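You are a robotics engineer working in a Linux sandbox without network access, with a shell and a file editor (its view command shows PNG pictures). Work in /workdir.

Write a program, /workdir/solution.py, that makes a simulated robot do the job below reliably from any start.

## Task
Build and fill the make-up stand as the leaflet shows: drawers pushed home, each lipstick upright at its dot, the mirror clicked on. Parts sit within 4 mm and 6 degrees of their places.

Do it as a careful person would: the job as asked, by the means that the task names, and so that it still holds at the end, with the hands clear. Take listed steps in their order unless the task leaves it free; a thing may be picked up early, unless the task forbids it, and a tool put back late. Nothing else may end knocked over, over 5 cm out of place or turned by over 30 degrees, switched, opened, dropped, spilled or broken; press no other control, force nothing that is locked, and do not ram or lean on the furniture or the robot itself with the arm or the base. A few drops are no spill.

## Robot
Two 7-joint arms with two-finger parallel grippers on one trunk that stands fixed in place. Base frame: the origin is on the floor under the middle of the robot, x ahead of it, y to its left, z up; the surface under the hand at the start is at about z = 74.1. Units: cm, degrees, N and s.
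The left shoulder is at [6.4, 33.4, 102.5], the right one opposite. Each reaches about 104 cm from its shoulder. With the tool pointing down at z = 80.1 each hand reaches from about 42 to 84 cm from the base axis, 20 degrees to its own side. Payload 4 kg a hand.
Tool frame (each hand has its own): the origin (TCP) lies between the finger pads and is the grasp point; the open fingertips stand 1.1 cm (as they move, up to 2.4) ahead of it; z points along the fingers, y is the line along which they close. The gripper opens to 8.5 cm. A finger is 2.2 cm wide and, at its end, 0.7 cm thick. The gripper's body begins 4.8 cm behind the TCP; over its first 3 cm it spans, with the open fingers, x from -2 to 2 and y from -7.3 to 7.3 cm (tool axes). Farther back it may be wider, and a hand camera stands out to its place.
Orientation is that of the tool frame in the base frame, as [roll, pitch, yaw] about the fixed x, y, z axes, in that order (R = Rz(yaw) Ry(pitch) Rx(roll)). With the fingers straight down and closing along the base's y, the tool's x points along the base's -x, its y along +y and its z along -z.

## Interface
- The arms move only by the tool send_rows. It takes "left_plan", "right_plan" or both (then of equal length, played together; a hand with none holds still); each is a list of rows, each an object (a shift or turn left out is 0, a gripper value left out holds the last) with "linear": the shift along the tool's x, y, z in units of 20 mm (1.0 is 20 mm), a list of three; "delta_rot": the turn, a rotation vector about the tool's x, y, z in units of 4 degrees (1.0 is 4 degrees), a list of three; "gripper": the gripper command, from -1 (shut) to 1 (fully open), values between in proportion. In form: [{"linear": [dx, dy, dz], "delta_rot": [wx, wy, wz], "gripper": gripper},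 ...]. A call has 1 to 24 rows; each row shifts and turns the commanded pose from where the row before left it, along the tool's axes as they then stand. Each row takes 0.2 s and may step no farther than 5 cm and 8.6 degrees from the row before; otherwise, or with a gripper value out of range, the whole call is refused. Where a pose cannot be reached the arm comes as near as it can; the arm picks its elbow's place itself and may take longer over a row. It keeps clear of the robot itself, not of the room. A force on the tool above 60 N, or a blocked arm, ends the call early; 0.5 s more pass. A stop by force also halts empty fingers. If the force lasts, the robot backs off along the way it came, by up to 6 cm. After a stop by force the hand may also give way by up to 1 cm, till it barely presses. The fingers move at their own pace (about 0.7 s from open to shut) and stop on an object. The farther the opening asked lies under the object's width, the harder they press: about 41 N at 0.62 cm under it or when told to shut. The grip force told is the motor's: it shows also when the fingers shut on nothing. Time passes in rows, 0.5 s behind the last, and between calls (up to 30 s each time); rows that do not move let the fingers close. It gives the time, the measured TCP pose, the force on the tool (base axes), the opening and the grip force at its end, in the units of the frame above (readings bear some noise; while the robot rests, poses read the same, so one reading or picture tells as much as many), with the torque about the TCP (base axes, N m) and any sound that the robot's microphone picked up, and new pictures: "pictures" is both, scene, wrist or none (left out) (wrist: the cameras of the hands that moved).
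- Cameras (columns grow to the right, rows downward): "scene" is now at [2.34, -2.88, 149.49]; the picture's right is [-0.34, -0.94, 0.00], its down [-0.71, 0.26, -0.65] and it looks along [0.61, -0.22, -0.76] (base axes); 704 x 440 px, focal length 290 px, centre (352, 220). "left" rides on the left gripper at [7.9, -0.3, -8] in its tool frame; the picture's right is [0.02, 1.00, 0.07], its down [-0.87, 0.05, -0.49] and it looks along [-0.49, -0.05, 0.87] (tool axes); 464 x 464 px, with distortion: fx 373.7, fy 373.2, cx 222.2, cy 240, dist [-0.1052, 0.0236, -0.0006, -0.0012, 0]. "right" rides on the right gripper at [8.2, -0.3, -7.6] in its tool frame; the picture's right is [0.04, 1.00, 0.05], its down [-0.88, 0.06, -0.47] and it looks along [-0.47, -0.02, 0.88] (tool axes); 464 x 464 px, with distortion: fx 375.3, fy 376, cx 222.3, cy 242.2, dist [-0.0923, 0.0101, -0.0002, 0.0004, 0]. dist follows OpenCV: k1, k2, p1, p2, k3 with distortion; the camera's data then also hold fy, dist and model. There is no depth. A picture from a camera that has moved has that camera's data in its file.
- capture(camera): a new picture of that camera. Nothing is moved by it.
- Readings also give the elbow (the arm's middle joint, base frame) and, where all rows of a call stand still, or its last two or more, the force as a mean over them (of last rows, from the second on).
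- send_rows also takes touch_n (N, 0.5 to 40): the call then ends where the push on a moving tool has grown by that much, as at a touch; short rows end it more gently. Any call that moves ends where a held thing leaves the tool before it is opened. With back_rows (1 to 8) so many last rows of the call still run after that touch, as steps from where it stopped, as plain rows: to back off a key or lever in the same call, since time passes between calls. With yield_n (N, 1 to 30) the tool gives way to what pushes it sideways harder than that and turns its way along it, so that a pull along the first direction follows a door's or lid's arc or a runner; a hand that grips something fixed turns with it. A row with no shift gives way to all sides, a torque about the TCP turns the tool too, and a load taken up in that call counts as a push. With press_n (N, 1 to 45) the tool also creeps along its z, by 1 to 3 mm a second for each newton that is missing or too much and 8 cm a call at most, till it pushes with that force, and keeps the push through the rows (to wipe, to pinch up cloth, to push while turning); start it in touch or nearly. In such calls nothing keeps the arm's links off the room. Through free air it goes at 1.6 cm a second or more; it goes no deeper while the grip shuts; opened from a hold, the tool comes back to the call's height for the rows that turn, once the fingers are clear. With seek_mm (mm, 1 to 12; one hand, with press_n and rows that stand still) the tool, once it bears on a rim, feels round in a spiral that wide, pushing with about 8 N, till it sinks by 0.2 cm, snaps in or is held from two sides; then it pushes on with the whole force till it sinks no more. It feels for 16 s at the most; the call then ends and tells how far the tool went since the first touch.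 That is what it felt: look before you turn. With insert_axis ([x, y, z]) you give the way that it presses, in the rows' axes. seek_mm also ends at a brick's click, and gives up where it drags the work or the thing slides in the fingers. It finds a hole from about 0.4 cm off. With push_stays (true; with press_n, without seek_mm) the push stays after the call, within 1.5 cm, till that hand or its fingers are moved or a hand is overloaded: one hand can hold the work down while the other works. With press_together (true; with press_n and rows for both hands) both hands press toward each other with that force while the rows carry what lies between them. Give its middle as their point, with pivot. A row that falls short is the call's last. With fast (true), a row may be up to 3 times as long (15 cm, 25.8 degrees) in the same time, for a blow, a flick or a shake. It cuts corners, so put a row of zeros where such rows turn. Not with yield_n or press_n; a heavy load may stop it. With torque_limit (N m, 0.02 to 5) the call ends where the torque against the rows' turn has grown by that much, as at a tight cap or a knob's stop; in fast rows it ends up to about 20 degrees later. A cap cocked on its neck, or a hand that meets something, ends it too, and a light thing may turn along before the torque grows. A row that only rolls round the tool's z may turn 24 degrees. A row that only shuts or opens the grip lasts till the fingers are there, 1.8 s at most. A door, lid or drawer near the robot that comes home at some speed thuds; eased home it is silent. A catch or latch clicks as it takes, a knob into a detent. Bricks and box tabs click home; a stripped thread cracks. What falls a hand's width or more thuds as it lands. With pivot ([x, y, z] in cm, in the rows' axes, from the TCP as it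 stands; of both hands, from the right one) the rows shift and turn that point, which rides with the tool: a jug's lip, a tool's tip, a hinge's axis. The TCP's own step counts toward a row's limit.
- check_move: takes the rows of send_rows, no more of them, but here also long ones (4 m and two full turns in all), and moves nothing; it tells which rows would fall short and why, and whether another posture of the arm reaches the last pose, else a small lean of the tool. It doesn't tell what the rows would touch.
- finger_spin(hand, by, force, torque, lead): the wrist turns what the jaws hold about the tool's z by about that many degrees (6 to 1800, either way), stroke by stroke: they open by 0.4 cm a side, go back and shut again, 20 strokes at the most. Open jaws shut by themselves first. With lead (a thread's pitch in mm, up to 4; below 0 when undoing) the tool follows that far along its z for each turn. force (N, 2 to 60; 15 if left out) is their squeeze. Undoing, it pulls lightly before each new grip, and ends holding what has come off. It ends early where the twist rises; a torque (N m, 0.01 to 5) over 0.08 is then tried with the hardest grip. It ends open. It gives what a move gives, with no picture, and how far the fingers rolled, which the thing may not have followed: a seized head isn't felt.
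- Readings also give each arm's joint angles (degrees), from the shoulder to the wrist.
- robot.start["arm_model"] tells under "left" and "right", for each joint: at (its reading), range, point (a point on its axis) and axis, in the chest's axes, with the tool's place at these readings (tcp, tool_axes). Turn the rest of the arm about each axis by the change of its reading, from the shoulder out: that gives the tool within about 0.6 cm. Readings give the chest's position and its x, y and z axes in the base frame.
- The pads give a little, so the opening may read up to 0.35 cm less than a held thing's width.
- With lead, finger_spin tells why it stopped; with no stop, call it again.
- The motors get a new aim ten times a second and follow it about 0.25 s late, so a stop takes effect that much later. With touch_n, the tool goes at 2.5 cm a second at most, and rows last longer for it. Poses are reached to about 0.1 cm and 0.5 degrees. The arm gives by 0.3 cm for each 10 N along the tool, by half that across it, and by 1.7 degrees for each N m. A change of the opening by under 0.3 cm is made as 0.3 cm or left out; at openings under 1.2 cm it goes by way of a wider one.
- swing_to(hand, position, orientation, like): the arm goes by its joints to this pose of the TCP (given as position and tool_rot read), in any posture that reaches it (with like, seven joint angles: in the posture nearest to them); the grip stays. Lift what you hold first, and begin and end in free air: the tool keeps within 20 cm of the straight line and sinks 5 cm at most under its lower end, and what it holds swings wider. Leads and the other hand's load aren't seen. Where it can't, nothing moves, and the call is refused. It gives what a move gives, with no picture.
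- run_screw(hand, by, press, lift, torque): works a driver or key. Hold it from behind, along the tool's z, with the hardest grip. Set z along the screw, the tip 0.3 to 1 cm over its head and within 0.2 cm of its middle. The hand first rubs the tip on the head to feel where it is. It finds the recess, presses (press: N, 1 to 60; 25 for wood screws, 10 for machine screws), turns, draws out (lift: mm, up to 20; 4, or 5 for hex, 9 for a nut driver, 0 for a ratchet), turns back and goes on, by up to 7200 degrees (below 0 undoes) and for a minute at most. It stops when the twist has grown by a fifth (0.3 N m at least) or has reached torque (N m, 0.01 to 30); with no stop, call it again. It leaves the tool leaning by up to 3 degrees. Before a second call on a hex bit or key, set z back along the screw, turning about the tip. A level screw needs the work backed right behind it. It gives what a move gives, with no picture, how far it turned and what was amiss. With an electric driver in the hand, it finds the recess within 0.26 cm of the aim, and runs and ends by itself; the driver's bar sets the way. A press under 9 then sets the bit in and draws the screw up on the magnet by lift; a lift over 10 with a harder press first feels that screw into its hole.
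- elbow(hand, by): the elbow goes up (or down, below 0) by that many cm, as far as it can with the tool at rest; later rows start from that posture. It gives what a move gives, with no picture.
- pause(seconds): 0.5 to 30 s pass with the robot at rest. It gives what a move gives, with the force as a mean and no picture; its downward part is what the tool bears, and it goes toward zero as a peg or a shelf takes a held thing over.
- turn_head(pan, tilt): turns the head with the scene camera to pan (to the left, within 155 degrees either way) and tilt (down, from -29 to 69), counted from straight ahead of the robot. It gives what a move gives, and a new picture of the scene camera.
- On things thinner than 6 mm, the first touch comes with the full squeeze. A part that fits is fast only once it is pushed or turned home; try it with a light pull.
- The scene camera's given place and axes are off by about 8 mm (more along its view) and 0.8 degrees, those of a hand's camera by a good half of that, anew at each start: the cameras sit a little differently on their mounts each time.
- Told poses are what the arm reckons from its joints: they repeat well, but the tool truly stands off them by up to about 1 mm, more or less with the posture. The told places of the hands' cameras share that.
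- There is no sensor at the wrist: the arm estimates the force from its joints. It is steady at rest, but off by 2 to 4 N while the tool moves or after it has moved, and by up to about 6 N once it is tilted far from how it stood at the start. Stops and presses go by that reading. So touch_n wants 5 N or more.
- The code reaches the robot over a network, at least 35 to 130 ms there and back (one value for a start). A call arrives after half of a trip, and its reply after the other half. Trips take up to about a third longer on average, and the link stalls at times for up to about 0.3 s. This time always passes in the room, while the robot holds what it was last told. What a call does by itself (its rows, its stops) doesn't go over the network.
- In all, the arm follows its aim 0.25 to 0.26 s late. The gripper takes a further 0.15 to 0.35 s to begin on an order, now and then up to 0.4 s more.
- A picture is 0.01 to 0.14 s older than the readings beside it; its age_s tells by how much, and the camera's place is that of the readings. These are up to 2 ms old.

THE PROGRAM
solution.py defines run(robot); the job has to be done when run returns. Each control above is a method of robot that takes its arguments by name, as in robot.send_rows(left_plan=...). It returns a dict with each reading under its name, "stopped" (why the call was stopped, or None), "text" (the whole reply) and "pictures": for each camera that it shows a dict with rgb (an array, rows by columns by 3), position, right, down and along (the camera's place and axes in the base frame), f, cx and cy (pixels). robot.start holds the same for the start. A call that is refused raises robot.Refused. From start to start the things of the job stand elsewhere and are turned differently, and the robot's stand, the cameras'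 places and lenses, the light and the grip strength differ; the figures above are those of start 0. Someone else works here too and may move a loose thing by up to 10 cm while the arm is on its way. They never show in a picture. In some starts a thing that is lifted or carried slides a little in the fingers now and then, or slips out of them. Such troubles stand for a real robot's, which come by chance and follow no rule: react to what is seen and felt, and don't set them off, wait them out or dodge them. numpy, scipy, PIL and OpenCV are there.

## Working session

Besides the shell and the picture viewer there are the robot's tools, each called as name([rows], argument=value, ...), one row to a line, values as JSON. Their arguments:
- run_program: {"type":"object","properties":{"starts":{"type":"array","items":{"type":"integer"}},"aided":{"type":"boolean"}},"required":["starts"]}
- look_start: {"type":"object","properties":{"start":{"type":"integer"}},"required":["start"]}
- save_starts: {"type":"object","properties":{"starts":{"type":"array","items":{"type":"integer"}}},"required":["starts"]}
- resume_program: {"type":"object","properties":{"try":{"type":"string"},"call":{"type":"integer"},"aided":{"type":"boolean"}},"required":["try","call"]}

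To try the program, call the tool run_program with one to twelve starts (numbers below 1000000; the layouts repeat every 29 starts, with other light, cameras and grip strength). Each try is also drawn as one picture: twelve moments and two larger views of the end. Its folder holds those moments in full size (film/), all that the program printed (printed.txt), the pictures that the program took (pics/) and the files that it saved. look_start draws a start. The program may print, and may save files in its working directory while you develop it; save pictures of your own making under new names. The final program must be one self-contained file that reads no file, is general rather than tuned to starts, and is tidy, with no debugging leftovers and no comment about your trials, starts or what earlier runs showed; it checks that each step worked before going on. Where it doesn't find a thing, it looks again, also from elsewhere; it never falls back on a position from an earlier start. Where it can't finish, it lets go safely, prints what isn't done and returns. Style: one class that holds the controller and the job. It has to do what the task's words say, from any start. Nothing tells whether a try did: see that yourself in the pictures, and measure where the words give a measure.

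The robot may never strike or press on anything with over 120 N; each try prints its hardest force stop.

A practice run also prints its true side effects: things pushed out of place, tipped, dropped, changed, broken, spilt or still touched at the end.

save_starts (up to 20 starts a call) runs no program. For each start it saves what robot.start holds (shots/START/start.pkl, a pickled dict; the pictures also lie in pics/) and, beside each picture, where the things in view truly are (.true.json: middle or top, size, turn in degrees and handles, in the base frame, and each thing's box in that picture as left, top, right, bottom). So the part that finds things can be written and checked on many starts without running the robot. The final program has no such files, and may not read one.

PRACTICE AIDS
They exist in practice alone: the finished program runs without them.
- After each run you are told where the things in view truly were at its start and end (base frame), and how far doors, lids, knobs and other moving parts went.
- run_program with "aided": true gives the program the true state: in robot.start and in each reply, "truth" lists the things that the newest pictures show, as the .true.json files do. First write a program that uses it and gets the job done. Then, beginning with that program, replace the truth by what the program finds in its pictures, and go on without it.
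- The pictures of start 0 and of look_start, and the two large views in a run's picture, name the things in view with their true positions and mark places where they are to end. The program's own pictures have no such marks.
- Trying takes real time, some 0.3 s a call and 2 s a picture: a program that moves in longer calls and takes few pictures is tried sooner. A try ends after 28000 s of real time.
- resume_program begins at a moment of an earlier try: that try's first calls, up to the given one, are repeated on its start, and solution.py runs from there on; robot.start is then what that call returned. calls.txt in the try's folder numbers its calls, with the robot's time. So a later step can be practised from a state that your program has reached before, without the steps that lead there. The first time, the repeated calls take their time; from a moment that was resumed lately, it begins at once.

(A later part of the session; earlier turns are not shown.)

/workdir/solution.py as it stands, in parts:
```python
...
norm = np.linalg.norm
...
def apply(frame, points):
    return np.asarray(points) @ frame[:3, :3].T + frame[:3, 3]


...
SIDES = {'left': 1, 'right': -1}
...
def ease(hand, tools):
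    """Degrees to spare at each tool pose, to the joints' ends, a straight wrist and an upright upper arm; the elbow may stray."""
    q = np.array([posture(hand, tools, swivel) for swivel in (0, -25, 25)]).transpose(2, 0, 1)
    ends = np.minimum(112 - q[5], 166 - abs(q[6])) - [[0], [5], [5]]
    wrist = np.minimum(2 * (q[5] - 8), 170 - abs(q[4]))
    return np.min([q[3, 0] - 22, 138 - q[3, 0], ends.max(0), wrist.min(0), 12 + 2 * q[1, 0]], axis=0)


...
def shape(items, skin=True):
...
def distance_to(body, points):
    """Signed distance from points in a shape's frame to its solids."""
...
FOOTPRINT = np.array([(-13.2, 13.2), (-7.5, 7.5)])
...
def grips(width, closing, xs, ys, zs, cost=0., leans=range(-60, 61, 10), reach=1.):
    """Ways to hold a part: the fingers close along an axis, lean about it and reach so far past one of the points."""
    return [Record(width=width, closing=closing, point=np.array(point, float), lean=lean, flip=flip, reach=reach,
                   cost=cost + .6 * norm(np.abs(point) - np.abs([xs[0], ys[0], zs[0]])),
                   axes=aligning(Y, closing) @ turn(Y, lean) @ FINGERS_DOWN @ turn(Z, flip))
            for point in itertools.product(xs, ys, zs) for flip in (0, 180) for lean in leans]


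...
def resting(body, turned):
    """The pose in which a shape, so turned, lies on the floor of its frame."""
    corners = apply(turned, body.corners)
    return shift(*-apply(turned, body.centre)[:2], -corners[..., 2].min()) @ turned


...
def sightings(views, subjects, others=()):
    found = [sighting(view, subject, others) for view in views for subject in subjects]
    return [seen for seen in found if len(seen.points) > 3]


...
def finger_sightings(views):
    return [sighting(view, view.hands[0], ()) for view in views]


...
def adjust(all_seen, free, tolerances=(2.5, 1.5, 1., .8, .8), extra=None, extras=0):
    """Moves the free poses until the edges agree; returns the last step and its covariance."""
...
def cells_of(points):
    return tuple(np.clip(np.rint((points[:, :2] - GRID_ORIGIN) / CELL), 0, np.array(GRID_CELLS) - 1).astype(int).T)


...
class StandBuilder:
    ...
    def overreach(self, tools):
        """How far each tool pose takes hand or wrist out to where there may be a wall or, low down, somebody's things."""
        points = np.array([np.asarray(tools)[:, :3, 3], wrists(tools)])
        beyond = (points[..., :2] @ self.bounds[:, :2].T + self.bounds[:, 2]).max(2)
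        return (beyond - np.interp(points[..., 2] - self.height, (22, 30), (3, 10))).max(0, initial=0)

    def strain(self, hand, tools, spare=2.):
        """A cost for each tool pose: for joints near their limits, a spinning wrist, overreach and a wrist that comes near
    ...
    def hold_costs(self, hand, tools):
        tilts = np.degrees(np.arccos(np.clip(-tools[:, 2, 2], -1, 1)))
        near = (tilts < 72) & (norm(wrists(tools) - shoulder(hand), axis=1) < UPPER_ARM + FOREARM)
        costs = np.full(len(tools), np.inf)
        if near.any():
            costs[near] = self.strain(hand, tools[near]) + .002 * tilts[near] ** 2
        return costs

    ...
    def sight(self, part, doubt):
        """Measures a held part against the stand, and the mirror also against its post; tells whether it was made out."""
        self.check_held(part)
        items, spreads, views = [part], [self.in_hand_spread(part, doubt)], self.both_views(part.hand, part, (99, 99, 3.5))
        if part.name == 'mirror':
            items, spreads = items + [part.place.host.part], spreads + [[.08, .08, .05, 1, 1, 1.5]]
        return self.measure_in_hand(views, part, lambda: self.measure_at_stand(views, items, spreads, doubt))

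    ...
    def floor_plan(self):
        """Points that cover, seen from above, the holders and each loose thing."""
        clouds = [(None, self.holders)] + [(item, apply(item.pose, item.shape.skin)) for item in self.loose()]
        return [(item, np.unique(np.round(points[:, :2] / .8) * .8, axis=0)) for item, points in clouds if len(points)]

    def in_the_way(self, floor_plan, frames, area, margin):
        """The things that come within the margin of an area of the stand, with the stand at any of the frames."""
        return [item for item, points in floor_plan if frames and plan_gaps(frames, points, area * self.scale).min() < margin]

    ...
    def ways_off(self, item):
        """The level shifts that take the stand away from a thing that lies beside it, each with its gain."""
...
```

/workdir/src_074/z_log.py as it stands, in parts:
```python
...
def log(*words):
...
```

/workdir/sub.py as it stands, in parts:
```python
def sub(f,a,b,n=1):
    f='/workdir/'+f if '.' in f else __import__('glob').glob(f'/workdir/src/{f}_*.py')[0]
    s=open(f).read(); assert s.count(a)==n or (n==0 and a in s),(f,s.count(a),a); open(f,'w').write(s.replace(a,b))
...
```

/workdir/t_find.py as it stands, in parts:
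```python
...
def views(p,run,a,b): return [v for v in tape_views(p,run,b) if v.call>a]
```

```bash
cd /workdir && cat src/d_edge.py; tail -30 solution.py; python -m pyflakes solution.py 2>&1 | head; awk 'length>135' solution.py | wc -l; awk '{print length}' solution.py | sort -n | tail -3; grep -n "log\b\|log(\|log_\|LOG\|#D\|open(\|pickle\|truth" solution.py | cut -c1-140
```

```text
# ---------------------------------------------------------------- fitting shapes to the edges in pictures

def told_camera(picture):
    axes = np.array([picture['right'], picture['down'], picture['along']]).T
    return pose(picture['position'], Rotation.from_matrix(axes).as_matrix())


def make_view(name, picture, mount, tools, hands):
    """A picture with all that is needed to place it; mount and error are the corrections to its told pose."""
    return Record(name=name, told=told_camera(picture), mount=mount, tools=tools, hands=hands,
                  rgb=picture['rgb'],  #D
                  error=Record(pose=pose()), centre=np.array([picture['cx'], picture['cy']]) - .5,
                  focal=np.array([picture['f'], picture.get('fy', picture['f'])]), lens=picture.get('dist', [0] * 5),
                  smooth=cv2.GaussianBlur(picture['rgb'].astype(np.float32), (0, 0), .7), tones=None)


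def camera_of(view, subject=None):
    """The camera's pose; the arm's error plays no part for what rides on the camera's own hand."""
    frame = view.told @ view.mount.pose
    return frame if subject is not None and subject.hand == view.name else frame @ view.error.pose


def placed(subject, view):
    return view.tools[subject.hand] @ subject.pose if subject.hand else subject.pose


def project(view, camera, points):
    local = (points - camera[:3, 3]) @ camera[:3, :3]
    depth = np.maximum(local[..., 2], 1e-3)
    x, y = local[..., 0] / depth, local[..., 1] / depth
    k1, k2, p1, p2, k3 = view.lens
    r = np.minimum(x * x + y * y, 1.6)
    gain = 1 + r * (k1 + r * (k2 + r * k3)) + np.clip(2 * (p1 * y + p2 * x), -.02, .02)
    return np.stack([x * gain + p2 * r, y * gain + p1 * r], -1) * view.focal + view.centre


def inside(view, pixels, border=3):
    return ((pixels > border) & (pixels < np.array(view.smooth.shape[1::-1]) - 1 - border)).all(-1)


def sample(image, pixels):
    grid = np.clip(pixels, -9, 9999).astype(np.float32)
    values = cv2.remap(image, grid.reshape(len(grid), -1, 2), None, cv2.INTER_LINEAR, borderMode=cv2.BORDER_REPLICATE)
    return values.reshape(pixels.shape[:-1] + image.shape[2:])


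def unhidden(eye, points, blockers):
    """Which points an eye sees past the blockers, given as (shape, pose, margin)."""
    seen, rays = np.ones(len(points), bool), unit(points - eye)
    for body, frame, margin in blockers:
        towards = apply(frame, body.centre) - eye
        near = seen & (towards @ towards - (rays @ towards) ** 2 < body.radius ** 2)
        if near.any():
            back = inverse(frame)
            seen[near] = ~hidden_by(body, apply(back, eye), apply(back, points[near]), margin)
    return seen


def visible(view, points, things, subject=None):
    camera = camera_of(view, subject)
    seen = inside(view, project(view, camera, points))
    if seen.any():
        blockers = [(item, -.04) for item in things] + [(hand, .12) for hand in view.hands if hand is not subject]
        seen[seen] = unhidden(camera[:3, 3], points[seen], [(item.shape, placed(item, view), m) for item, m in blockers])
    return seen


def sighting(view, subject, others):
    """The edge points of a thing that a view should show."""
    body, frame = subject.shape, placed(subject, view)
    to_eye = apply(inverse(frame), camera_of(view, subject)[:3, 3]) - body.points
    level = to_eye * [1, 1, 0]
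    lean = np.minimum(abs(body.radii) / (norm(level, axis=1) + 1e-9), 1)[:, None]
    points = (body.points + abs(body.radii)[:, None] * lean * unit(level)
              + body.radii[:, None] * np.sqrt(1 - lean ** 2) * np.cross(Z, unit(level)))
    pixels_per_cm = view.focal[0] / norm(to_eye, axis=1)
    widths = (body.faces @ unit(to_eye)[:, :, None])[..., 0].min(1) * pixels_per_cm
    crease = widths > 0
    spacing = EDGE_STEP * pixels_per_cm * norm(np.cross(body.tangents, unit(to_eye)), axis=1)
    keep = ~(crease & (widths < 3)) & (lean[:, 0] < .7) & ((points[:, 2] > subject.sunk) | (subject.sunk == 0))
    keep &= visible(view, apply(frame, points), [subject] + excluding(others, [subject]), subject)
    weights = np.where(crease, .5, 1) * np.minimum(spacing / 4, 1)
    return Record(view=view, subject=subject, points=points[keep], tangents=body.tangents[keep], weights=weights[keep])


def sightings(views, subjects, others=()):
    found = [sighting(view, subject, others) for view in views for subject in subjects]
    return [seen for seen in found if len(seen.points) > 3]


def riding(seen, carrier):
    """A sighting as a part of another thing, to which its subject is fixed."""
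    seat = inverse(carrier.pose) @ seen.subject.pose
    return Record(view=seen.view, subject=carrier, points=apply(seat, seen.points), tangents=seen.tangents @ seat[:3, :3].T,
                  weights=seen.weights)


def finger_sightings(views):
    return [sighting(view, view.hands[0], ()) for view in views]


def scan(seen, reach):
    """Samples how strong the picture's edges are across each edge point, in half pixels to either side."""
    view = seen.view
    frame, camera = placed(seen.subject, view), camera_of(view, seen.subject)
    seen.world = apply(frame, seen.points)
    pixels = project(view, camera, seen.world + .01 * np.array([0 * X, X, Y, Z])[:, None])
    seen.pixels, slopes = pixels[0], (pixels[1:] - pixels[0]) / .01
    along = unit(np.einsum('ink,ni->nk', slopes, seen.tangents @ frame[:3, :3].T))
    seen.across = along[:, ::-1] * [1, -1]
    seen.gain = np.einsum('ink,nk->ni', slopes, seen.across)
    steps = np.arange(-2 * reach - 1, 2 * reach + 2) / 2
    track = seen.pixels[:, None] + steps[:, None] * seen.across[:, None]
    colours = sum(sample(view.smooth, track + side * along[:, None]) for side in (-1.3, 0, 1.3)) / 3
    seen.contrast = cv2.GaussianBlur(norm(colours[:, 2:] - colours[:, :-2], axis=2), (5, 1), .9)


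def match(seen, tolerance):
    """Finds the offset, in pixels, from each edge point to the picture's edge that suits it best."""
    reach = int(2.5 * tolerance + 2)
    scan(seen, reach)
    before, here, after = seen.contrast[:, :-2], seen.contrast[:, 1:-1], seen.contrast[:, 2:]
    peak = (here >= before) & (here > after)
    offsets = (np.arange(1 - 2 * reach, 2 * reach) + (before - after) / np.minimum(2 * (before + after) - 4 * here, -1e-6)) / 2
    strength = peak * here ** 2 / (here ** 2 + 6. ** 2)
    best = (strength * here ** .3 * np.exp(-.5 * np.minimum((offsets / tolerance) ** 2, 50))).argmax(1)[:, None]
    seen.strength = np.take_along_axis(strength, best, 1)[:, 0]
    seen.offsets = np.take_along_axis(offsets * peak, best, 1)[:, 0]


def leverage(seen, frame):
    """Pixels that each edge point moves for a step of the given frame."""
    moments = np.cross(seen.world - frame[:3, 3], seen.gain)
    return np.c_[seen.gain @ frame[:3, :3], np.radians(moments) @ frame[:3, :3]]


def subject_leverage(seen):
    return leverage(seen, placed(seen.subject, seen.view))


def camera_leverage(seen):
    return -leverage(seen, camera_of(seen.view, seen.subject))


def set_poses(records, frames):
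    for record, frame in zip(records, frames):
        record.pose = frame


def normal_equations(all_seen, free, tolerance, extra=None, extras=0):
    """Least-squares terms of the matched edges; free lists (record, spread of its six steps, expected pose)."""
    slots = {id(record): 6 * i + np.arange(6) for i, (record, _, _) in enumerate(free)}
    prior = np.r_[np.concatenate([np.maximum(spread, 1e-4) for _, spread, _ in free]) ** -2, np.ones(extras)]
    matrix = np.diag(prior)
    vector = prior * np.r_[np.concatenate([difference(r.pose, expected) for r, _, expected in free]), np.zeros(extras)]
    for seen in all_seen:
        match(seen, tolerance)
        view, subject, by_camera = seen.view, seen.subject, camera_leverage(seen)
        movers = [(subject, subject_leverage(seen)), (view.mount, by_camera)]
        movers += [(view.error, by_camera)] if subject.hand != view.name else []
        blocks = [(slots[id(record)], block) for record, block in movers if id(record) in slots]
        blocks += [(6 * len(free) + np.arange(extras), extra(seen))] if extras else []
        columns, jacobian = np.concatenate([b[0] for b in blocks]), np.hstack([b[1] for b in blocks])
        weights = seen.weights * seen.strength / (1 + (seen.offsets / tolerance) ** 2) ** 2 / tolerance ** 2
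        matrix[np.ix_(columns, columns)] += jacobian.T * weights @ jacobian
        vector[columns] += jacobian.T @ (weights * seen.offsets)
    return matrix, vector


def adjust(all_seen, free, tolerances=(2.5, 1.5, 1., .8, .8), extra=None, extras=0):
    """Moves the free poses until the edges agree; returns the last step and its covariance."""
    for tolerance in tolerances:
        matrix, vector = normal_equations(all_seen, free, tolerance, extra, extras)
        step = np.linalg.solve(matrix, vector)
        for i, (record, _, _) in enumerate(free):
            record.pose = nudged(record.pose, step[6 * i:])
    return step, np.linalg.inv(matrix)


def search(all_seen, record, spread, moves=subject_leverage):
    """Moves a pose to where most edges are met, anywhere within its spread; moves gives the pixels per step."""
    if not all_seen:
        return
    spread, rows = np.asarray(spread, float), []
    for seen in all_seen:
        scan(seen, 1)
    typical = np.concatenate([norm(moves(seen) * spread, axis=1) for seen in all_seen])
    reach, stride = int(np.clip(3 * np.percentile(typical, 90), 4, 70)), 1 + len(typical) // 350
    for seen in all_seen:
        scan(seen, reach)
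        rows.append(np.c_[moves(seen), seen.weights[:, None] * seen.contrast / (seen.contrast + 15)][::stride])
    rows = np.vstack(rows).astype(np.float32)
    levers, profiles = rows[:, :6], np.pad(rows[:, 6:], ((0, 0), (1, 1)))
    starts = np.arange(len(rows)) * profiles.shape[1] + 2 * reach + 1
    random = np.random.default_rng(0)
    best = np.zeros((1, 6))
    for width, count in ((1.1, 4000), (.35, 2000), (.15, 1500), (.06, 1000)):
        blurred = cv2.GaussianBlur(profiles, (0, 1), max(.25 * width * np.median(typical), .6), sigmaY=.01).ravel()
        steps = np.vstack([best, best[np.arange(count) % len(best)] + width * random.normal(size=(count, 6))])
        offsets = np.rint((2 * steps * spread).astype(np.float32) @ levers.T).astype(np.int32)
        scores = blurred[starts + np.clip(offsets, -2 * reach - 1, 2 * reach + 1)].sum(1)
        scores *= 1 - .004 * (steps ** 2 @ (spread > 0))
        best = steps[np.argsort(-scores)[:count // 60]]
    record.pose = nudged(record.pose, best[0] * spread)


def support(all_seen):
    """How well the pictures show the expected edges, those along each axis counting alike, and how much should be in sight."""
    met, total = np.zeros((2, 3))
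    for seen in all_seen:
        match(seen, 1.)
        weights = seen.weights[:, None] * seen.tangents ** 2
        met += seen.strength * np.exp(-.5 * (seen.offsets / 1.2) ** 2) @ weights
        total += weights.sum(0)
    return np.cbrt(np.prod((met + 6 * met.sum() / max(total.sum(), 1e-9)) / (total + 6))), total.sum()


def fit(subject, views, spread, others=(), wide=True):
    """Fits a thing's pose to the views; returns its support, the amount in sight and the pose's covariance."""
    free = [(subject, np.asarray(spread, float), subject.pose)]
    all_seen = sightings(views, [subject], others)
    if wide and all_seen:
        search(all_seen, subject, spread)
        adjust(all_seen, free, (2.,))
        all_seen = sightings(views, [subject], others)
    _, covariance = adjust(all_seen, free, (1.5, 1., .8, .8))
    return Record(covariance=covariance, **dict(zip(('support', 'amount'), support(all_seen))))
            self.lay_out_places()
        for _ in range(3 * len(self.places)):
            if self.open_places() or self.open_drawers():
                self.advance()
        self.plan = None
        self.inspect_stand([])
        if self.open_places() or self.open_drawers():
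            raise RuntimeError('a part is not in its place')

    def run(self):
        checked, mishaps = False, []  # for each mishap, how many parts were in place
        while not checked and mishaps.count(len(self.stand)) < ATTEMPTS and len(mishaps) < 5 * ATTEMPTS:
            try:
                if mishaps and self.stand:
                    self.take_stock()
                self.work()
                checked = True
            except self.troubles as trouble:
                print(f'Mishap: {trouble}.')
                mishaps.append(len(self.stand))
                if self.plan:
                    self.plan.take.grip.cost += 4
                    self.plan.failures += 1
        self.withdraw()
        undone = [item.name for item in self.open_drawers() + self.open_places()] if self.stand else ['the whole stand']
        print('The stand is built and filled.' if checked else f'Not done: {", ".join(undone) or "the last check"}.')


def run(robot):
    StandBuilder(robot).run()
python3.13: No module named pyflakes
14
144
145
146
774:# A colour is told against the table's: log ratios of red to green and of green to blue, and log brightness.
808:    """The commonest colour that one camera sees at the table's height, as log RGB."""
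810:    logs = np.log(4 + np.vstack([sample(view.smooth, project(view, camera_of(view), points))[visible(view, points, [])]
830:        red, green, blue = cv2.split(np.log(view.smooth + 4) - view.mount.table.astype(np.float32))
```

```bash
cd /workdir && ls && wc -l solution.py && grep -n "covariance" solution.py && awk 'length>135' solution.py | wc -l
```

```text
amp.txt
ba.py
ba2.pkl
ba2.py
ba3.py
ba4.py
build.py
col.py
dev.py
dims.py
drops.txt
dry.py
dry_041.txt
dry_041b.txt
e1.py
e10.py
e11.py
e12.py
e13.py
e14.py
e15.py
e16.py
e17.py
e18.py
e19.py
e2.py
e20.py
e21.py
e22.py
e23.py
e24.py
e25.py
e26.py
e27.py
e28.py
e29.py
e3.py
e30.py
e31.py
e32.py
e33.py
e34.py
e35.py
e36.py
e37.py
e38.py
e39.py
e4.py
e5.py
e6.py
e7.py
e8.py
e9.py
exp.txt
extra.py
fs.py
hue.py
jt.py
lg.sh
lib0.py
mis.sh
mont.py
p0.py
pics
resume.txt
rows.py
runs
s1.pkl
shots
solution.py
src
src_040
src_041
src_045
src_050
src_057
src_062
src_064
src_068
src_069
src_074
start0
stats.py
sub.py
t1.py
t2.py
t_alarm.py
t_align.py
t_area.py
t_b.py
t_bp.py
t_c.py
t_col2.py
t_col3.py
t_col4.py
t_col5.py
t_deck.py
t_dk.py
t_dk2.py
t_dk9.py
t_dr.py
t_ease.py
t_edge.py
t_edge2.py
t_edge3.py
t_edge4.py
t_find.py
t_first.py
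t_flat.py
t_g.py
t_hand.py
t_hole.py
t_lay.py
t_leaf.py
t_lip.py
t_nudge.py
t_path.py
t_perch.py
t_post.py
t_post2.py
t_post3.py
t_post4.py
t_post5.py
t_post6.py
t_post7.py
t_post8.py
t_post9.py
t_postcol.py
t_pull.py
t_rule.py
t_rule2.py
t_sag.py
t_slide.py
t_slide1.py
t_swing.py
t_tmp.py
t_w.py
t_way.py
t_why.py
tape.py
tr.py
v
vt.py
w
2529 solution.py
714:    """Moves the free poses until the edges agree; returns the last step and its covariance."""
762:    """Fits a thing's pose to the views; returns its support, the amount in sight and the pose's covariance."""
769:    _, covariance = adjust(all_seen, free, (1.5, 1., .8, .8))
770:    return Record(covariance=covariance, **dict(zip(('support', 'amount'), support(all_seen))))
14
```

```bash
cd /workdir && cat build.py && cat sub.py && wc -l src/*
```

```text
import glob,sys,re
src=''.join(open(f).read() for f in sorted(glob.glob('/workdir/src/[a-y]_*.py')) if 't_mot' not in f)
if 'final' in sys.argv:
    src=''.join(l for l in src.splitlines(True) if not l.rstrip().endswith('#D'))+'\n\ndef run(robot):\n    StandBuilder(robot).run()\n'
else:
    entry=(sys.argv[1:] or ['run'])[0]
    src+=open('/workdir/src/z_log.py').read()+(open('/workdir/extra.py').read() if entry!='run' else '')+f'''

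def run(robot):
    LOG.file = open('log.txt', 'w'); LOG.t0 = time.time()
    if robot.start.get('time_s', 1) > 0:
        builder = StandBuilder.__new__(StandBuilder); path = min(open('/workdir/resume.txt').read().split(), key=lambda f: abs(pickle.load(open(f, 'rb'))['state']['time_s'] - robot.start['time_s']))
        builder.__dict__.update(pickle.load(open(path, 'rb')), robot=Recorder(robot), troubles=(RuntimeError, LookupError, ValueError, robot.Refused)); log('resumed', path)
        LOG.calls = int(path.split('_')[-1][:-4]) if 'state_' in path else 0
    else:
        builder = StandBuilder(Recorder(robot))
    try:
        builder.{entry}()
    except Exception:
        log(traceback.format_exc()); print(traceback.format_exc()[-120:])
    print('calls', LOG.calls, 'real', round(time.time() - LOG.t0))
'''
open('/workdir/solution.py','w').write(src); compile(src,'solution.py','exec'); print(len(src.splitlines()),'lines')
def sub(f,a,b,n=1):
    f='/workdir/'+f if '.' in f else __import__('glob').glob(f'/workdir/src/{f}_*.py')[0]
    s=open(f).read(); assert s.count(a)==n or (n==0 and a in s),(f,s.count(a),a); open(f,'w').write(s.replace(a,b))
def redef(f,name,text):
    """replace a function or method by name"""
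    import re,glob
    f=glob.glob(f'/workdir/src/{f}_*.py')[0]; L=open(f).read().split('\n')
    i=[k for k,l in enumerate(L) if re.match(r'( {4})?def '+name+r'\(',l)]; assert len(i)==1,(name,i); i=i[0]
    ind=len(L[i])-len(L[i].lstrip()); j=i+1
    while j<len(L) and (not L[j].strip() or len(L[j])-len(L[j].lstrip())>ind): j+=1
    while not L[j-1].strip(): j-=1
    new=text.strip('\n').split('\n') if text.strip() else []
    if not new:
        while j<len(L) and not L[j].strip(): j+=1
    open(f,'w').write('\n'.join(L[:i]+new+L[j:]))
   207 src/a_geo.py
   157 src/b_shape.py
   178 src/c_parts.py
   229 src/d_edge.py
   202 src/e_find.py
   233 src/f_move.py
   248 src/g_see.py
    86 src/h_hold.py
   125 src/i_plan.py
   283 src/j_put.py
   282 src/k_room.py
   338 src/m_job.py
    28 src/t_mot.py
    93 src/z_log.py
  2689 total
```

```bash
cd /workdir && sed -n 160,229p src/d_edge.py && grep -n "adjust(" src/*.py && awk 'length>135 {print FILENAME": "FNR": "$0}' src/[a-m]_*.py | grep -v '#D$'
```

```text
        view, subject, by_camera = seen.view, seen.subject, camera_leverage(seen)
        movers = [(subject, subject_leverage(seen)), (view.mount, by_camera)]
        movers += [(view.error, by_camera)] if subject.hand != view.name else []
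        blocks = [(slots[id(record)], block) for record, block in movers if id(record) in slots]
        blocks += [(6 * len(free) + np.arange(extras), extra(seen))] if extras else []
        columns, jacobian = np.concatenate([b[0] for b in blocks]), np.hstack([b[1] for b in blocks])
        weights = seen.weights * seen.strength / (1 + (seen.offsets / tolerance) ** 2) ** 2 / tolerance ** 2
        matrix[np.ix_(columns, columns)] += jacobian.T * weights @ jacobian
        vector[columns] += jacobian.T @ (weights * seen.offsets)
    return matrix, vector


def adjust(all_seen, free, tolerances=(2.5, 1.5, 1., .8, .8), extra=None, extras=0):
    """Moves the free poses until the edges agree; returns the last step and its covariance."""
    for tolerance in tolerances:
        matrix, vector = normal_equations(all_seen, free, tolerance, extra, extras)
        step = np.linalg.solve(matrix, vector)
        for i, (record, _, _) in enumerate(free):
            record.pose = nudged(record.pose, step[6 * i:])
    return step, np.linalg.inv(matrix)


def search(all_seen, record, spread, moves=subject_leverage):
    """Moves a pose to where most edges are met, anywhere within its spread; moves gives the pixels per step."""
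    if not all_seen:
        return
    spread, rows = np.asarray(spread, float), []
    for seen in all_seen:
        scan(seen, 1)
    typical = np.concatenate([norm(moves(seen) * spread, axis=1) for seen in all_seen])
    reach, stride = int(np.clip(3 * np.percentile(typical, 90), 4, 70)), 1 + len(typical) // 350
    for seen in all_seen:
        scan(seen, reach)
        rows.append(np.c_[moves(seen), seen.weights[:, None] * seen.contrast / (seen.contrast + 15)][::stride])
    rows = np.vstack(rows).astype(np.float32)
    levers, profiles = rows[:, :6], np.pad(rows[:, 6:], ((0, 0), (1, 1)))
    starts = np.arange(len(rows)) * profiles.shape[1] + 2 * reach + 1
    random = np.random.default_rng(0)
    best = np.zeros((1, 6))
    for width, count in ((1.1, 4000), (.35, 2000), (.15, 1500), (.06, 1000)):
        blurred = cv2.GaussianBlur(profiles, (0, 1), max(.25 * width * np.median(typical), .6), sigmaY=.01).ravel()
        steps = np.vstack([best, best[np.arange(count) % len(best)] + width * random.normal(size=(count, 6))])
        offsets = np.rint((2 * steps * spread).astype(np.float32) @ levers.T).astype(np.int32)
        scores = blurred[starts + np.clip(offsets, -2 * reach - 1, 2 * reach + 1)].sum(1)
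        scores *= 1 - .004 * (steps ** 2 @ (spread > 0))
        best = steps[np.argsort(-scores)[:count // 60]]
    record.pose = nudged(record.pose, best[0] * spread)


def support(all_seen):
    """How well the pictures show the expected edges, those along each axis counting alike, and how much should be in sight."""
    met, total = np.zeros((2, 3))
    for seen in all_seen:
        match(seen, 1.)
        weights = seen.weights[:, None] * seen.tangents ** 2
        met += seen.strength * np.exp(-.5 * (seen.offsets / 1.2) ** 2) @ weights
        total += weights.sum(0)
    return np.cbrt(np.prod((met + 6 * met.sum() / max(total.sum(), 1e-9)) / (total + 6))), total.sum()


def fit(subject, views, spread, others=(), wide=True):
    """Fits a thing's pose to the views; returns its support, the amount in sight and the pose's covariance."""
    free = [(subject, np.asarray(spread, float), subject.pose)]
    all_seen = sightings(views, [subject], others)
    if wide and all_seen:
        search(all_seen, subject, spread)
        adjust(all_seen, free, (2.,))
        all_seen = sightings(views, [subject], others)
    _, covariance = adjust(all_seen, free, (1.5, 1., .8, .8))
    return Record(covariance=covariance, **dict(zip(('support', 'amount'), support(all_seen))))
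src/d_edge.py:172:def adjust(all_seen, free, tolerances=(2.5, 1.5, 1., .8, .8), extra=None, extras=0):
src/d_edge.py:226:        adjust(all_seen, free, (2.,))
src/d_edge.py:228:    _, covariance = adjust(all_seen, free, (1.5, 1., .8, .8))
src/g_see.py:127:                adjust(sightings(views, [item], others), [(item, spread * [1, 1, 1, 1, 1, 4], item.pose)], (3, 2))
src/g_see.py:165:            adjust(fingers, [(mount, np.full(6, .5), pose())])
src/g_see.py:181:            step, _ = adjust(sightings(views, parts, self.things) + finger_sightings(views[:6]), free, (tolerance,),
src/h_hold.py:28:                adjust(sum(map(edges_of, items), []), free + errors, tolerances)
src/c_parts.py: 126:                 + grips(7.1, Z, [0, -.4, .4], [0], [3.55], 24, [0], .3) + grips(1.88, Y, [0], [0], [3.5], 16, (-105, -90, -75, 75, 90, 105), .35))
src/e_find.py: 152:     patches = {look: (points[own], (points - .2 * normals)[own]) for look in np.unique(looks[usable]) for own in [usable & (looks == look)]}
src/f_move.py: 141:         costs += sum(40 * np.exp(-norm((tools - tool) * [2, 2, 2, .1], axis=(1, 2)) ** 2) for side, tool in self.awkward if side == hand)
src/f_move.py: 157:             fault = drawbacks = max(-ease(hand, path).min(), 0) + max(self.overreach(path).max() - self.overreach([start, goal]).max(), 0)
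src/g_see.py: 99:             if norm(local - other.shape.centre, axis=1).min() < other.shape.radius and (distance_to(other.shape, local) < depth).mean() > share:
src/i_plan.py: 116:         choices = np.array(list(itertools.product((56, 48, 64), (0, -14, 14), (20, 28, 36), (0, -25, 25), (0, -25, -50), (0, -30, 30))))
src/i_plan.py: 119:         costs = sum(self.strain(hand, poses @ frames[hand], 12) for hand in SIDES) + abs(choices - choices[0]) @ [0, .1, .3, .03, .03, .03]
src/k_room.py: 33:                 jobs[-1] += [(tool, way_in @ tool, take, passing) for tool in end @ kind.turns[::max(kind.symmetry // 8, 1)] @ grip.frame
src/k_room.py: 82:         others, stance = KDTree(np.vstack([points for other, points in self.floor_plan() if other is not item])), resting(item.shape, fall)
src/k_room.py: 83:         outline, way = np.unique(np.round(apply(stance, item.shape.skin) * [1, 1, 0]), axis=0), [*lane, *(self.way or [self.base.pose])]
src/k_room.py: 154:             if gain > 0 and self.margins[cells_of(apply(way[-1], corners))].all() and not self.in_the_way(self.floor_plan(), way, FOOTPRINT, .5):
src/k_room.py: 166:         pokes += [(self.stand, self.base.pose[:3, 3] + height * Z, push, gain) for push, gain in self.ways_off(item) for height in (.5, 2.4)]
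src/k_room.py: 169:             options += [(cost - gain, moved, hand, tool, push) for cost, tool in zip(self.hold_costs(hand, tools), tools) if cost < np.inf]
src/k_room.py: 230:             best = self.best_hold(deck, [Record(**vars(hold), way=way, blockers=blockers) for hold in holds], points, extra=along_the_way)
```

```bash
cd /workdir && cat > t_unused.py <<'E'
import ast,re
s=open('solution.py').read(); t=ast.parse(s)
names=[]
for n in ast.walk(t):
    if isinstance(n,(ast.FunctionDef,ast.ClassDef)): names.append(n.name)
for n in t.body:
    if isinstance(n,ast.Assign):
        for x in ast.walk(n.targets[0]):
            if isinstance(x,ast.Name): names.append(x.id)
    if isinstance(n,(ast.Import,ast.ImportFrom)):
        for a in n.names: names.append(a.asname or a.name)
for n in set(names):
    if len(re.findall(r'\b'+n+r'\b',s))<2: print('unused',n)
for f in ast.walk(t):
    if isinstance(f,ast.FunctionDef):
        st={x.id for x in ast.walk(f) if isinstance(x,ast.Name) and isinstance(x.ctx,ast.Store)}|{a.arg for a in f.args.args}
        ld={x.id for x in ast.walk(f) if isinstance(x,ast.Name) and isinstance(x.ctx,ast.Load)}
        u=st-ld-{'_','self'}
        if u: print(f.name,f.lineno,u)
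print([n.name for n in t.body if isinstance(n,ast.ClassDef)])
E
python t_unused.py; sed -n 1,40p solution.py
```

```text
unused __init__
rescale 302 {'lengths'}
proposals 935 {'score'}
look_at 1229 {'cost'}
['StandBuilder']
"""Builds and fills the make-up stand. Lengths are in cm, angles in degrees, poses are 4 x 4 matrices."""
import contextlib
import functools
import heapq
import itertools
from types import SimpleNamespace as Record

import cv2
import numpy as np
from scipy.optimize import linear_sum_assignment
from scipy.spatial import ConvexHull, KDTree
from scipy.spatial.transform import Rotation

# ---------------------------------------------------------------- poses

X, Y, Z = np.eye(3)
norm = np.linalg.norm


def pose(place=(0, 0, 0), axes=np.eye(3)):
    result = np.eye(4)
    result[:3, :3], result[:3, 3] = axes, place
    return result


def shift(x=0., y=0., z=0.):
    return pose((x, y, z))


def turn(axis, angle=1.):
    return pose(axes=cv2.Rodrigues(np.radians(angle) * np.asarray(axis, float))[0])


def inverse(frame):
    return pose(-frame[:3, 3] @ frame[:3, :3], frame[:3, :3].T)


def apply(frame, points):
    return np.asarray(points) @ frame[:3, :3].T + frame[:3, 3]
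```

```bash
cd /workdir && sed -n 300,312p solution.py; echo ...; sed -n 935,985p solution.py | grep -n score; echo ...; sed -n 1229,1250p solution.py; echo; sed -n 122,127p src/c_parts.py; echo; sed -n 150,153p src/e_find.py; echo; sed -n 136,160p src/f_move.py; echo; sed -n 93,102p src/g_see.py; echo; sed -n 178,183p src/g_see.py; echo; sed -n 113,122p src/i_plan.py; echo; sed -n 31,35p src/k_room.py; sed -n 80,85p src/k_room.py; sed -n 150,171p src/k_room.py; sed -n 228,232p src/k_room.py
```

```text
def rescale(body, factor):
    body.radius *= factor
    for lengths in (body.frames[:, :3, 3], body.halves, body.points, body.radii, body.low, body.high, body.centre,
                    body.corners, body.skin):
        lengths *= factor


def in_solids(body, points):
    return (points[None] - body.frames[:, None, :3, 3]) @ body.frames[:, :3, :3]


...
2:    """Yields the level poses in an area at which the marks are met best, each with its score."""
8:    scores = np.zeros((len(yaws),) + area.shape, np.float32)
12:        for score, (i, j) in zip(scores, np.rint(turns @ mark.place / CELL).astype(int) + corner + 90):
13:            score += padded[i:i + area.shape[0], j:j + area.shape[1]]
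14:    scores = scores * area - (area == 0)
15:    while scores.max() > -1:
16:        k, i, j = np.unravel_index(scores.argmax(), scores.shape)
17:        yield scores[k, i, j], shift(*(GRID_ORIGIN + CELL * (corner + (i, j)))) @ turn(Z, yaws[k])
18:        scores[abs(wrapped(yaws - yaws[k], period)) < min(25, period / 8), max(i - 4, 0):i + 5, max(j - 4, 0):j + 5] = -1
...
    def look_at(self, points, distance, dislike, hands=SIDES, headroom=0.):
        """A picture of the points by the free hand that sees them best, as a list of one view or none."""
        for _ in range(4):
            options = [(*self.viewpoint(hand, points, distance, dislike, headroom), hand) for hand in hands if not self.held(hand)]
            cost, tool, hand = min(options, key=first_of)
            if tool is None:
                break
            with contextlib.suppress(RuntimeError):
                if sum(apart(tool, self.aims[hand])) > .1:
                    self.travel(hand, tool)
                if self.opening(hand) < 8:
                    self.set_opening(hand, WIDE_OPEN)
                return [self.picture(hand)]
        return []

    def look_round(self, place, distance, count, hands=SIDES):
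        """Pictures of a place from several sides, from above whatever may have come to stand there."""
        views = []

        def dislike(rays):
            return 20 * abs(rays[:, 2] + .85) + sum(30 * np.maximum(rays @ view.told[:3, 2] - .5, 0) for view in views)


    brush = grips(1.2, Y, [0], [0], [7, 6, 8, 4.5]) + low_grips(1.2, Y, [0], [0], [7, 3.5], .6)
    post = grips(1.2, Y, [0], [0], [5.4]) + low_grips(1.2, Y, [0], [0], [5.4, 2], .6)
    mirror = grips(1.2, Y, [0], [0], [6.7]) + low_grips(1.72, X, [0], [0], [.2], .86)
    lipstick = (grips(1.88, Y, [0], [0], [5.3]) + low_grips(1.88, Y, [0], [0], [5.3, 1.8], .94)
                + grips(7.1, Z, [0, -.4, .4], [0], [3.55], 24, [0], .3) + grips(1.88, Y, [0], [0], [3.5], 16, (-105, -90, -75, 75, 90, 105), .35))
    return {

    looks = np.select([(body.colours == 'wood') & (normals[:, 2] > .7), body.colours == 'brass'], ['pale', 'gleam'], body.colours)
    usable = (looks != '') & (body.skin[:, 2] >= sunk) & (normals[:, 2] > np.where(np.isin(looks, ('wood', 'white')), .4, -.4))
    patches = {look: (points[own], (points - .2 * normals)[own]) for look in np.unique(looks[usable]) for own in [usable & (looks == look)]}
    if with_edges:

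        the other shoulder; infinite out of reach."""
        margin = ease(hand, tools)
        spin = abs(posture(hand, tools)[:, 6] - self.joints(hand)[6])
        costs = .02 * np.maximum(28 - margin, 0) ** 2 + .02 * spin + .25 * self.overreach(tools) ** 2
        costs += 3 * np.maximum(23 - norm(wrists(tools) - shoulder(OTHER[hand]), axis=1), 0)
        costs += sum(40 * np.exp(-norm((tools - tool) * [2, 2, 2, .1], axis=(1, 2)) ** 2) for side, tool in self.awkward if side == hand)
        return np.where((margin > spare) & (wrists(tools)[:, 0] > 18), costs, np.inf)

    def plan_travel(self, hand, goal, shunning, feasible=lambda path: True):
        """The lowest feasible way to a pose that keeps clear of everything on the table and, if shunning, of the other arm."""
        start, points, best = self.aims[hand], self.obstacles(), (48 if goal is self.parks[hand] else 30, None)
        if shunning:
            points = np.vstack([points, self.hand_points(OTHER[hand])])
        rooms = np.array([self.room(hand, end, points) for end in (start, goal)])
        climbs = (0, .5, 1) if self.held(hand) else (1, .5, 0)  # the share of the height that is gained at once
        for back, rise, lean, climb in itertools.product((0, 9), (0, 3, 6, 10, 15, 21, 28), (0, 25), climbs):
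            first, last = (drawn_in(hand, end @ shift(z=-back)) if back else end for end in (start, goal))
            level = min(max(first[2, 3], last[2, 3]) + rise, self.height + 38)
            stops = [shift(z=share * max(level - end[2, 3], 0)) @ end for end, share in ((first, climb), (last, 1))]
            stops = [drawn_in(hand, pose(stop[:3, 3], (turn(Y, -lean) @ stop)[:3, :3])) for stop in stops]
            path = route(hand, self.joints(hand), [start, first, stops[0]], [stops[1], last, goal]) + [goal]
            fault = drawbacks = max(-ease(hand, path).min(), 0) + max(self.overreach(path).max() - self.overreach([start, goal]).max(), 0)
            if shunning:
                fault = drawbacks = drawbacks + max(min(self.arm_gap(hand, [start, goal]), 0) - self.arm_gap(hand, path), 0)
            for tool in straight([start] + path, 2.3):

    def overlaps(self, item, others):
        """Whether a thing would reach into one of the others, or lie in the leaflet's plane like a picture in it."""
        points = apply(self.where(item), item.shape.skin - .15 * item.shape.normals)
        for other in others:
            depth, share = (.8, .4) if other.name == 'leaflet' else (-.1, .08)
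            local = apply(inverse(self.where(other)), points)
            if norm(local - other.shape.centre, axis=1).min() < other.shape.radius and (distance_to(other.shape, local) < depth).mean() > share:
                return True
        return False


            free = [(mount, np.full(6, .5), pose()) for mount in self.mounts.values()]
            free += [(view.error, .6 * ARM_ERROR, pose()) for view in views]
            free += [(part, np.array([1, 1, 0, 0, 0, 5.]), part.pose) for part in parts]
            step, _ = adjust(sightings(views, parts, self.things) + finger_sightings(views[:6]), free, (tolerance,),
                             scale_and_height, 2)
            self.resize(1 + .03 * step[-2])

        level = aligning(left[2] - right[2], Y)
        ahead = apply(level, (left + right)[0] - (left + right)[2])
        level = turn(Y, heading([-ahead[2], ahead[0]])) @ level @ pose(-(left + right)[0] / 2)
        choices = np.array(list(itertools.product((56, 48, 64), (0, -14, 14), (20, 28, 36), (0, -25, 25), (0, -25, -50), (0, -30, 30))))
        poses = np.array([shift(x, y, self.height + z) @ turn(Z, yaw) @ turn(Y, pitch) @ turn(X, roll)
                          for x, y, z, roll, pitch, yaw in choices]) @ level
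        costs = sum(self.strain(hand, poses @ frames[hand], 12) for hand in SIDES) + abs(choices - choices[0]) @ [0, .1, .3, .03, .03, .03]
        for index in np.argsort(costs)[:np.isfinite(costs).sum()]:
            bodies = [(part.shape, poses[index])] + [(hand_shape(WIDE_OPEN), poses[index] @ frames[hand]) for hand in SIDES]
            if all(self.clearance(body, [frame], points, 4) > 3.9 for body, frame in bodies):

                take = [min([hold.cost + efforts[hold.place] for hold in self.holds(part, hand, np.array(ways)[:, -1], grip)],
                            default=100) for hand in SIDES]
                jobs[-1] += [(tool, way_in @ tool, take, passing) for tool in end @ kind.turns[::max(kind.symmetry // 8, 1)] @ grip.frame
                             if gap_to(hand_shape(round(grip.width + .5, 1)), tool, built, 1) > .15]
        ends, entries, takes, passings = map(np.array, zip(*sum(jobs, [])))
    def free_spots(self, item, fall, lane=()):
        """Poses of a thing, so tipped, on the free table, off the forecourt and the ways of stand and deck, and their costs."""
        others, stance = KDTree(np.vstack([points for other, points in self.floor_plan() if other is not item])), resting(item.shape, fall)
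        outline, way = np.unique(np.round(apply(stance, item.shape.skin) * [1, 1, 0]), axis=0), [*lane, *(self.way or [self.base.pose])]
        here, options = levelled(self.where(item), self.height), []
        angles = (0,) if self.kinds[item.name].symmetry == ROUND and fall[2, 2] > .9 else range(-180, 180, 45)
        for bearing in range(0, 360, 90):
            push = 1.4 * NUDGE * (start @ turn(Z, bearing))[:3, 0]
            way = [pose(share * push) @ start for share in (.4, 1)]
            gain = merit(way[-1]) - merit(start) - 8
            if gain > 0 and self.margins[cells_of(apply(way[-1], corners))].all() and not self.in_the_way(self.floor_plan(), way, FOOTPRINT, .5):
                yield push, gain

    def plan_nudge(self, item):
        """How to get a thing into the open: what to push, it or the stand, the hand, the first pose of its shut fingers and
        the shift; None if there is no way."""
        fingers, (x, y, z), options = hand_shape(0.), apply(item.pose, item.shape.centre), []
        tips = [turn(X, lean) @ turn(Y, pitch) @ FINGERS_DOWN @ turn(Z, roll) @ shift(z=-fingertip(0))
                for lean, pitch, roll in itertools.product(range(-40, 41, 20), range(-40, 41, 20), range(0, 360, 90))]
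        tips = [shift(z=-apply(tip, fingers.corners)[..., 2].min()) @ tip for tip in tips]
        pokes = [([item], (x, y, height), push, gain - 3 * (height - z)) for push, gain in self.ways_out(item, self.obstacles([item]))
                 for height in (max(z - .25, self.height + .15), apply(item.pose, item.shape.skin)[:, 2].max() - .45)]
        pokes += [(self.stand, self.base.pose[:3, 3] + height * Z, push, gain) for push, gain in self.ways_off(item) for height in (.5, 2.4)]
        for (moved, aim, push, gain), hand in itertools.product(pokes, SIDES):
            tools = pose(aim) @ turn(Z, heading(push)) @ tips
            options += [(cost - gain, moved, hand, tool, push) for cost, tool in zip(self.hold_costs(hand, tools), tools) if cost < np.inf]
        for _, moved, hand, tool, push in sorted(options, key=first_of):
            points, own = self.obstacles(moved), np.vstack([apply(part.pose, part.shape.skin) for part in moved])
                break
            points = self.obstacles([deck] + blockers)
            best = self.best_hold(deck, [Record(**vars(hold), way=way, blockers=blockers) for hold in holds], points, extra=along_the_way)
            if best:
                log('PULL', cost, [b.name[:5] for b in blockers], difference(way[0], way[-1]), best.hand, best.grip.point, best.grip.lean, best.cost)  #D
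```

```bash
cd /workdir && cp solution.py sol_before.py && cat > e40.py <<'E'
from sub import *
sub('c',"""                + grips(7.1, Z, [0, -.4, .4], [0], [3.55], 24, [0], .3) + grips(1.88,""","""                + grips(7.1, Z, [0, -.4, .4], [0], [3.55], 24, [0], .3)
                + grips(1.88,""")
sub('e',"""(points - .2 * normals)[own]) for look in""","""(points - .2 * normals)[own])
               for look in""")
sub('f',"""axis=(1, 2)) ** 2) for side, tool in self.awkward""","""axis=(1, 2)) ** 2)
                     for side, tool in self.awkward""")
sub('f',"""fault = drawbacks = max(-ease(hand, path).min(), 0) + max(self.overreach(path).max() - self.overreach([start, goal]).max(), 0)""",
"""fault = drawbacks = (max(-ease(hand, path).min(), 0)
                                 + max(self.overreach(path).max() - self.overreach([start, goal]).max(), 0))""")
sub('g',"""if norm(local - other.shape.centre, axis=1).min() < other.shape.radius and (distance_to(other.shape, local) < depth).mean() > share:""",
"""if (norm(local - other.shape.centre, axis=1).min() < other.shape.radius
                    and (distance_to(other.shape, local) < depth).mean() > share):""")
sub('i',"""(20, 28, 36), (0, -25, 25),""","""(20, 28, 36),
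                                                  (0, -25, 25),""")
sub('i',"""costs = sum(self.strain(hand, poses @ frames[hand], 12) for hand in SIDES) + abs(choices - choices[0]) @ [0, .1, .3, .03, .03, .03]""",
"""costs = (sum(self.strain(hand, poses @ frames[hand], 12) for hand in SIDES)
                 + abs(choices - choices[0]) @ [0, .1, .3, .03, .03, .03])""")
sub('k',"""take, passing) for tool in end""","""take, passing)
                             for tool in end""")
sub('k',"""        others, stance = KDTree(np.vstack([points for other, points in self.floor_plan() if other is not item])), resting(item.shape, fall)
        outline, way = np.unique(np.round(apply(stance, item.shape.skin) * [1, 1, 0]), axis=0), [*lane, *(self.way or [self.base.pose])]
""","""        others = KDTree(np.vstack([points for other, points in self.floor_plan() if other is not item]))
        stance, way = resting(item.shape, fall), [*lane, *(self.way or [self.base.pose])]
        outline = np.unique(np.round(apply(stance, item.shape.skin) * [1, 1, 0]), axis=0)
""")
sub('k',"""if gain > 0 and self.margins[cells_of(apply(way[-1], corners))].all() and not self.in_the_way(self.floor_plan(), way, FOOTPRINT, .5):""",
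"""if (gain > 0 and self.margins[cells_of(apply(way[-1], corners))].all()
                    and not self.in_the_way(self.floor_plan(), way, FOOTPRINT, .5)):""")
sub('k',"""push, gain) for push, gain in self.ways_off(item)""","""push, gain)
                  for push, gain in self.ways_off(item)""")
sub('k',"""tool, push) for cost, tool in zip(self.hold_costs(hand, tools), tools)""","""tool, push)
                        for cost, tool in zip(self.hold_costs(hand, tools), tools)""")
sub('d',"returns the last step and its covariance.","returns the last step.")
sub('d',"    return step, np.linalg.inv(matrix)","    return step")
sub('d',"returns its support, the amount in sight and the pose's covariance.","returns its support and the amount in sight.")
sub('d',"    _, covariance = adjust(all_seen","    adjust(all_seen")
sub('d',"Record(covariance=covariance, **dict","Record(**dict")
sub('g',"""step, _ = adjust(sightings(views, parts, self.things) + finger_sightings(views[:6]), free, (tolerance,),
                             scale_and_height, 2)""","""step = adjust(sightings(views, parts, self.things) + finger_sightings(views[:6]), free, (tolerance,),
                          scale_and_height, 2)""")
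E
python e40.py && grep -n "cost, tool, hand = min" -A3 src/*.py && python build.py final && python - <<'E'
import ast,difflib
a=ast.unparse(ast.parse(open('/workdir/sol_before.py').read())).splitlines(); b=ast.unparse(ast.parse(open('/workdir/solution.py').read())).splitlines()
print('\n'.join(l for l in difflib.unified_diff(a,b,n=0,lineterm='')))
E
awk 'length>135' solution.py | wc -l
```

```text
src/g_see.py:37:            cost, tool, hand = min(options, key=first_of)
src/g_see.py-38-            log('look_at', hand, cost)  #D
src/g_see.py-39-            if tool is None:
src/g_see.py-40-                break
2541 lines
--- 
+++ 
@@ -558 +558 @@
-    """Moves the free poses until the edges agree; returns the last step and its covariance."""
+    """Moves the free poses until the edges agree; returns the last step."""
@@ -564 +564 @@
-    return (step, np.linalg.inv(matrix))
+    return step
@@ -603 +603 @@
-    """Fits a thing's pose to the views; returns its support, the amount in sight and the pose's covariance."""
+    """Fits a thing's pose to the views; returns its support and the amount in sight."""
@@ -610,2 +610,2 @@
-    _, covariance = adjust(all_seen, free, (1.5, 1.0, 0.8, 0.8))
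-    return Record(covariance=covariance, **dict(zip(('support', 'amount'), support(all_seen))))
+    adjust(all_seen, free, (1.5, 1.0, 0.8, 0.8))
+    return Record(**dict(zip(('support', 'amount'), support(all_seen))))
@@ -1162 +1162 @@
-            step, _ = adjust(sightings(views, parts, self.things) + finger_sightings(views[:6]), free, (tolerance,), scale_and_height, 2)
+            step = adjust(sightings(views, parts, self.things) + finger_sightings(views[:6]), free, (tolerance,), scale_and_height, 2)
@@ -1762,2 +1762,3 @@
-        others, stance = (KDTree(np.vstack([points for other, points in self.floor_plan() if other is not item])), resting(item.shape, fall))
-        outline, way = (np.unique(np.round(apply(stance, item.shape.skin) * [1, 1, 0]), axis=0), [*lane, *(self.way or [self.base.pose])])
+        others = KDTree(np.vstack([points for other, points in self.floor_plan() if other is not item]))
+        stance, way = (resting(item.shape, fall), [*lane, *(self.way or [self.base.pose])])
+        outline = np.unique(np.round(apply(stance, item.shape.skin) * [1, 1, 0]), axis=0)
1
```

```bash
cd /workdir && python - <<'E'
from sub import *
sub('g',"cost, tool, hand = min(options, key=first_of)\n            log('look_at', hand, cost)","_, tool, hand = min(options, key=first_of)\n            log('look_at', hand, _)")
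E
python build.py final && cp -r src src_076 && cp solution.py final_076.py && grep -n "open(\|pickle\|print(" solution.py
```

```text
2541 lines
2530:                print(f'Mishap: {trouble}.')
2537:        print('The stand is built and filled.' if checked else f'Not done: {", ".join(undone) or "the last check"}.')
```

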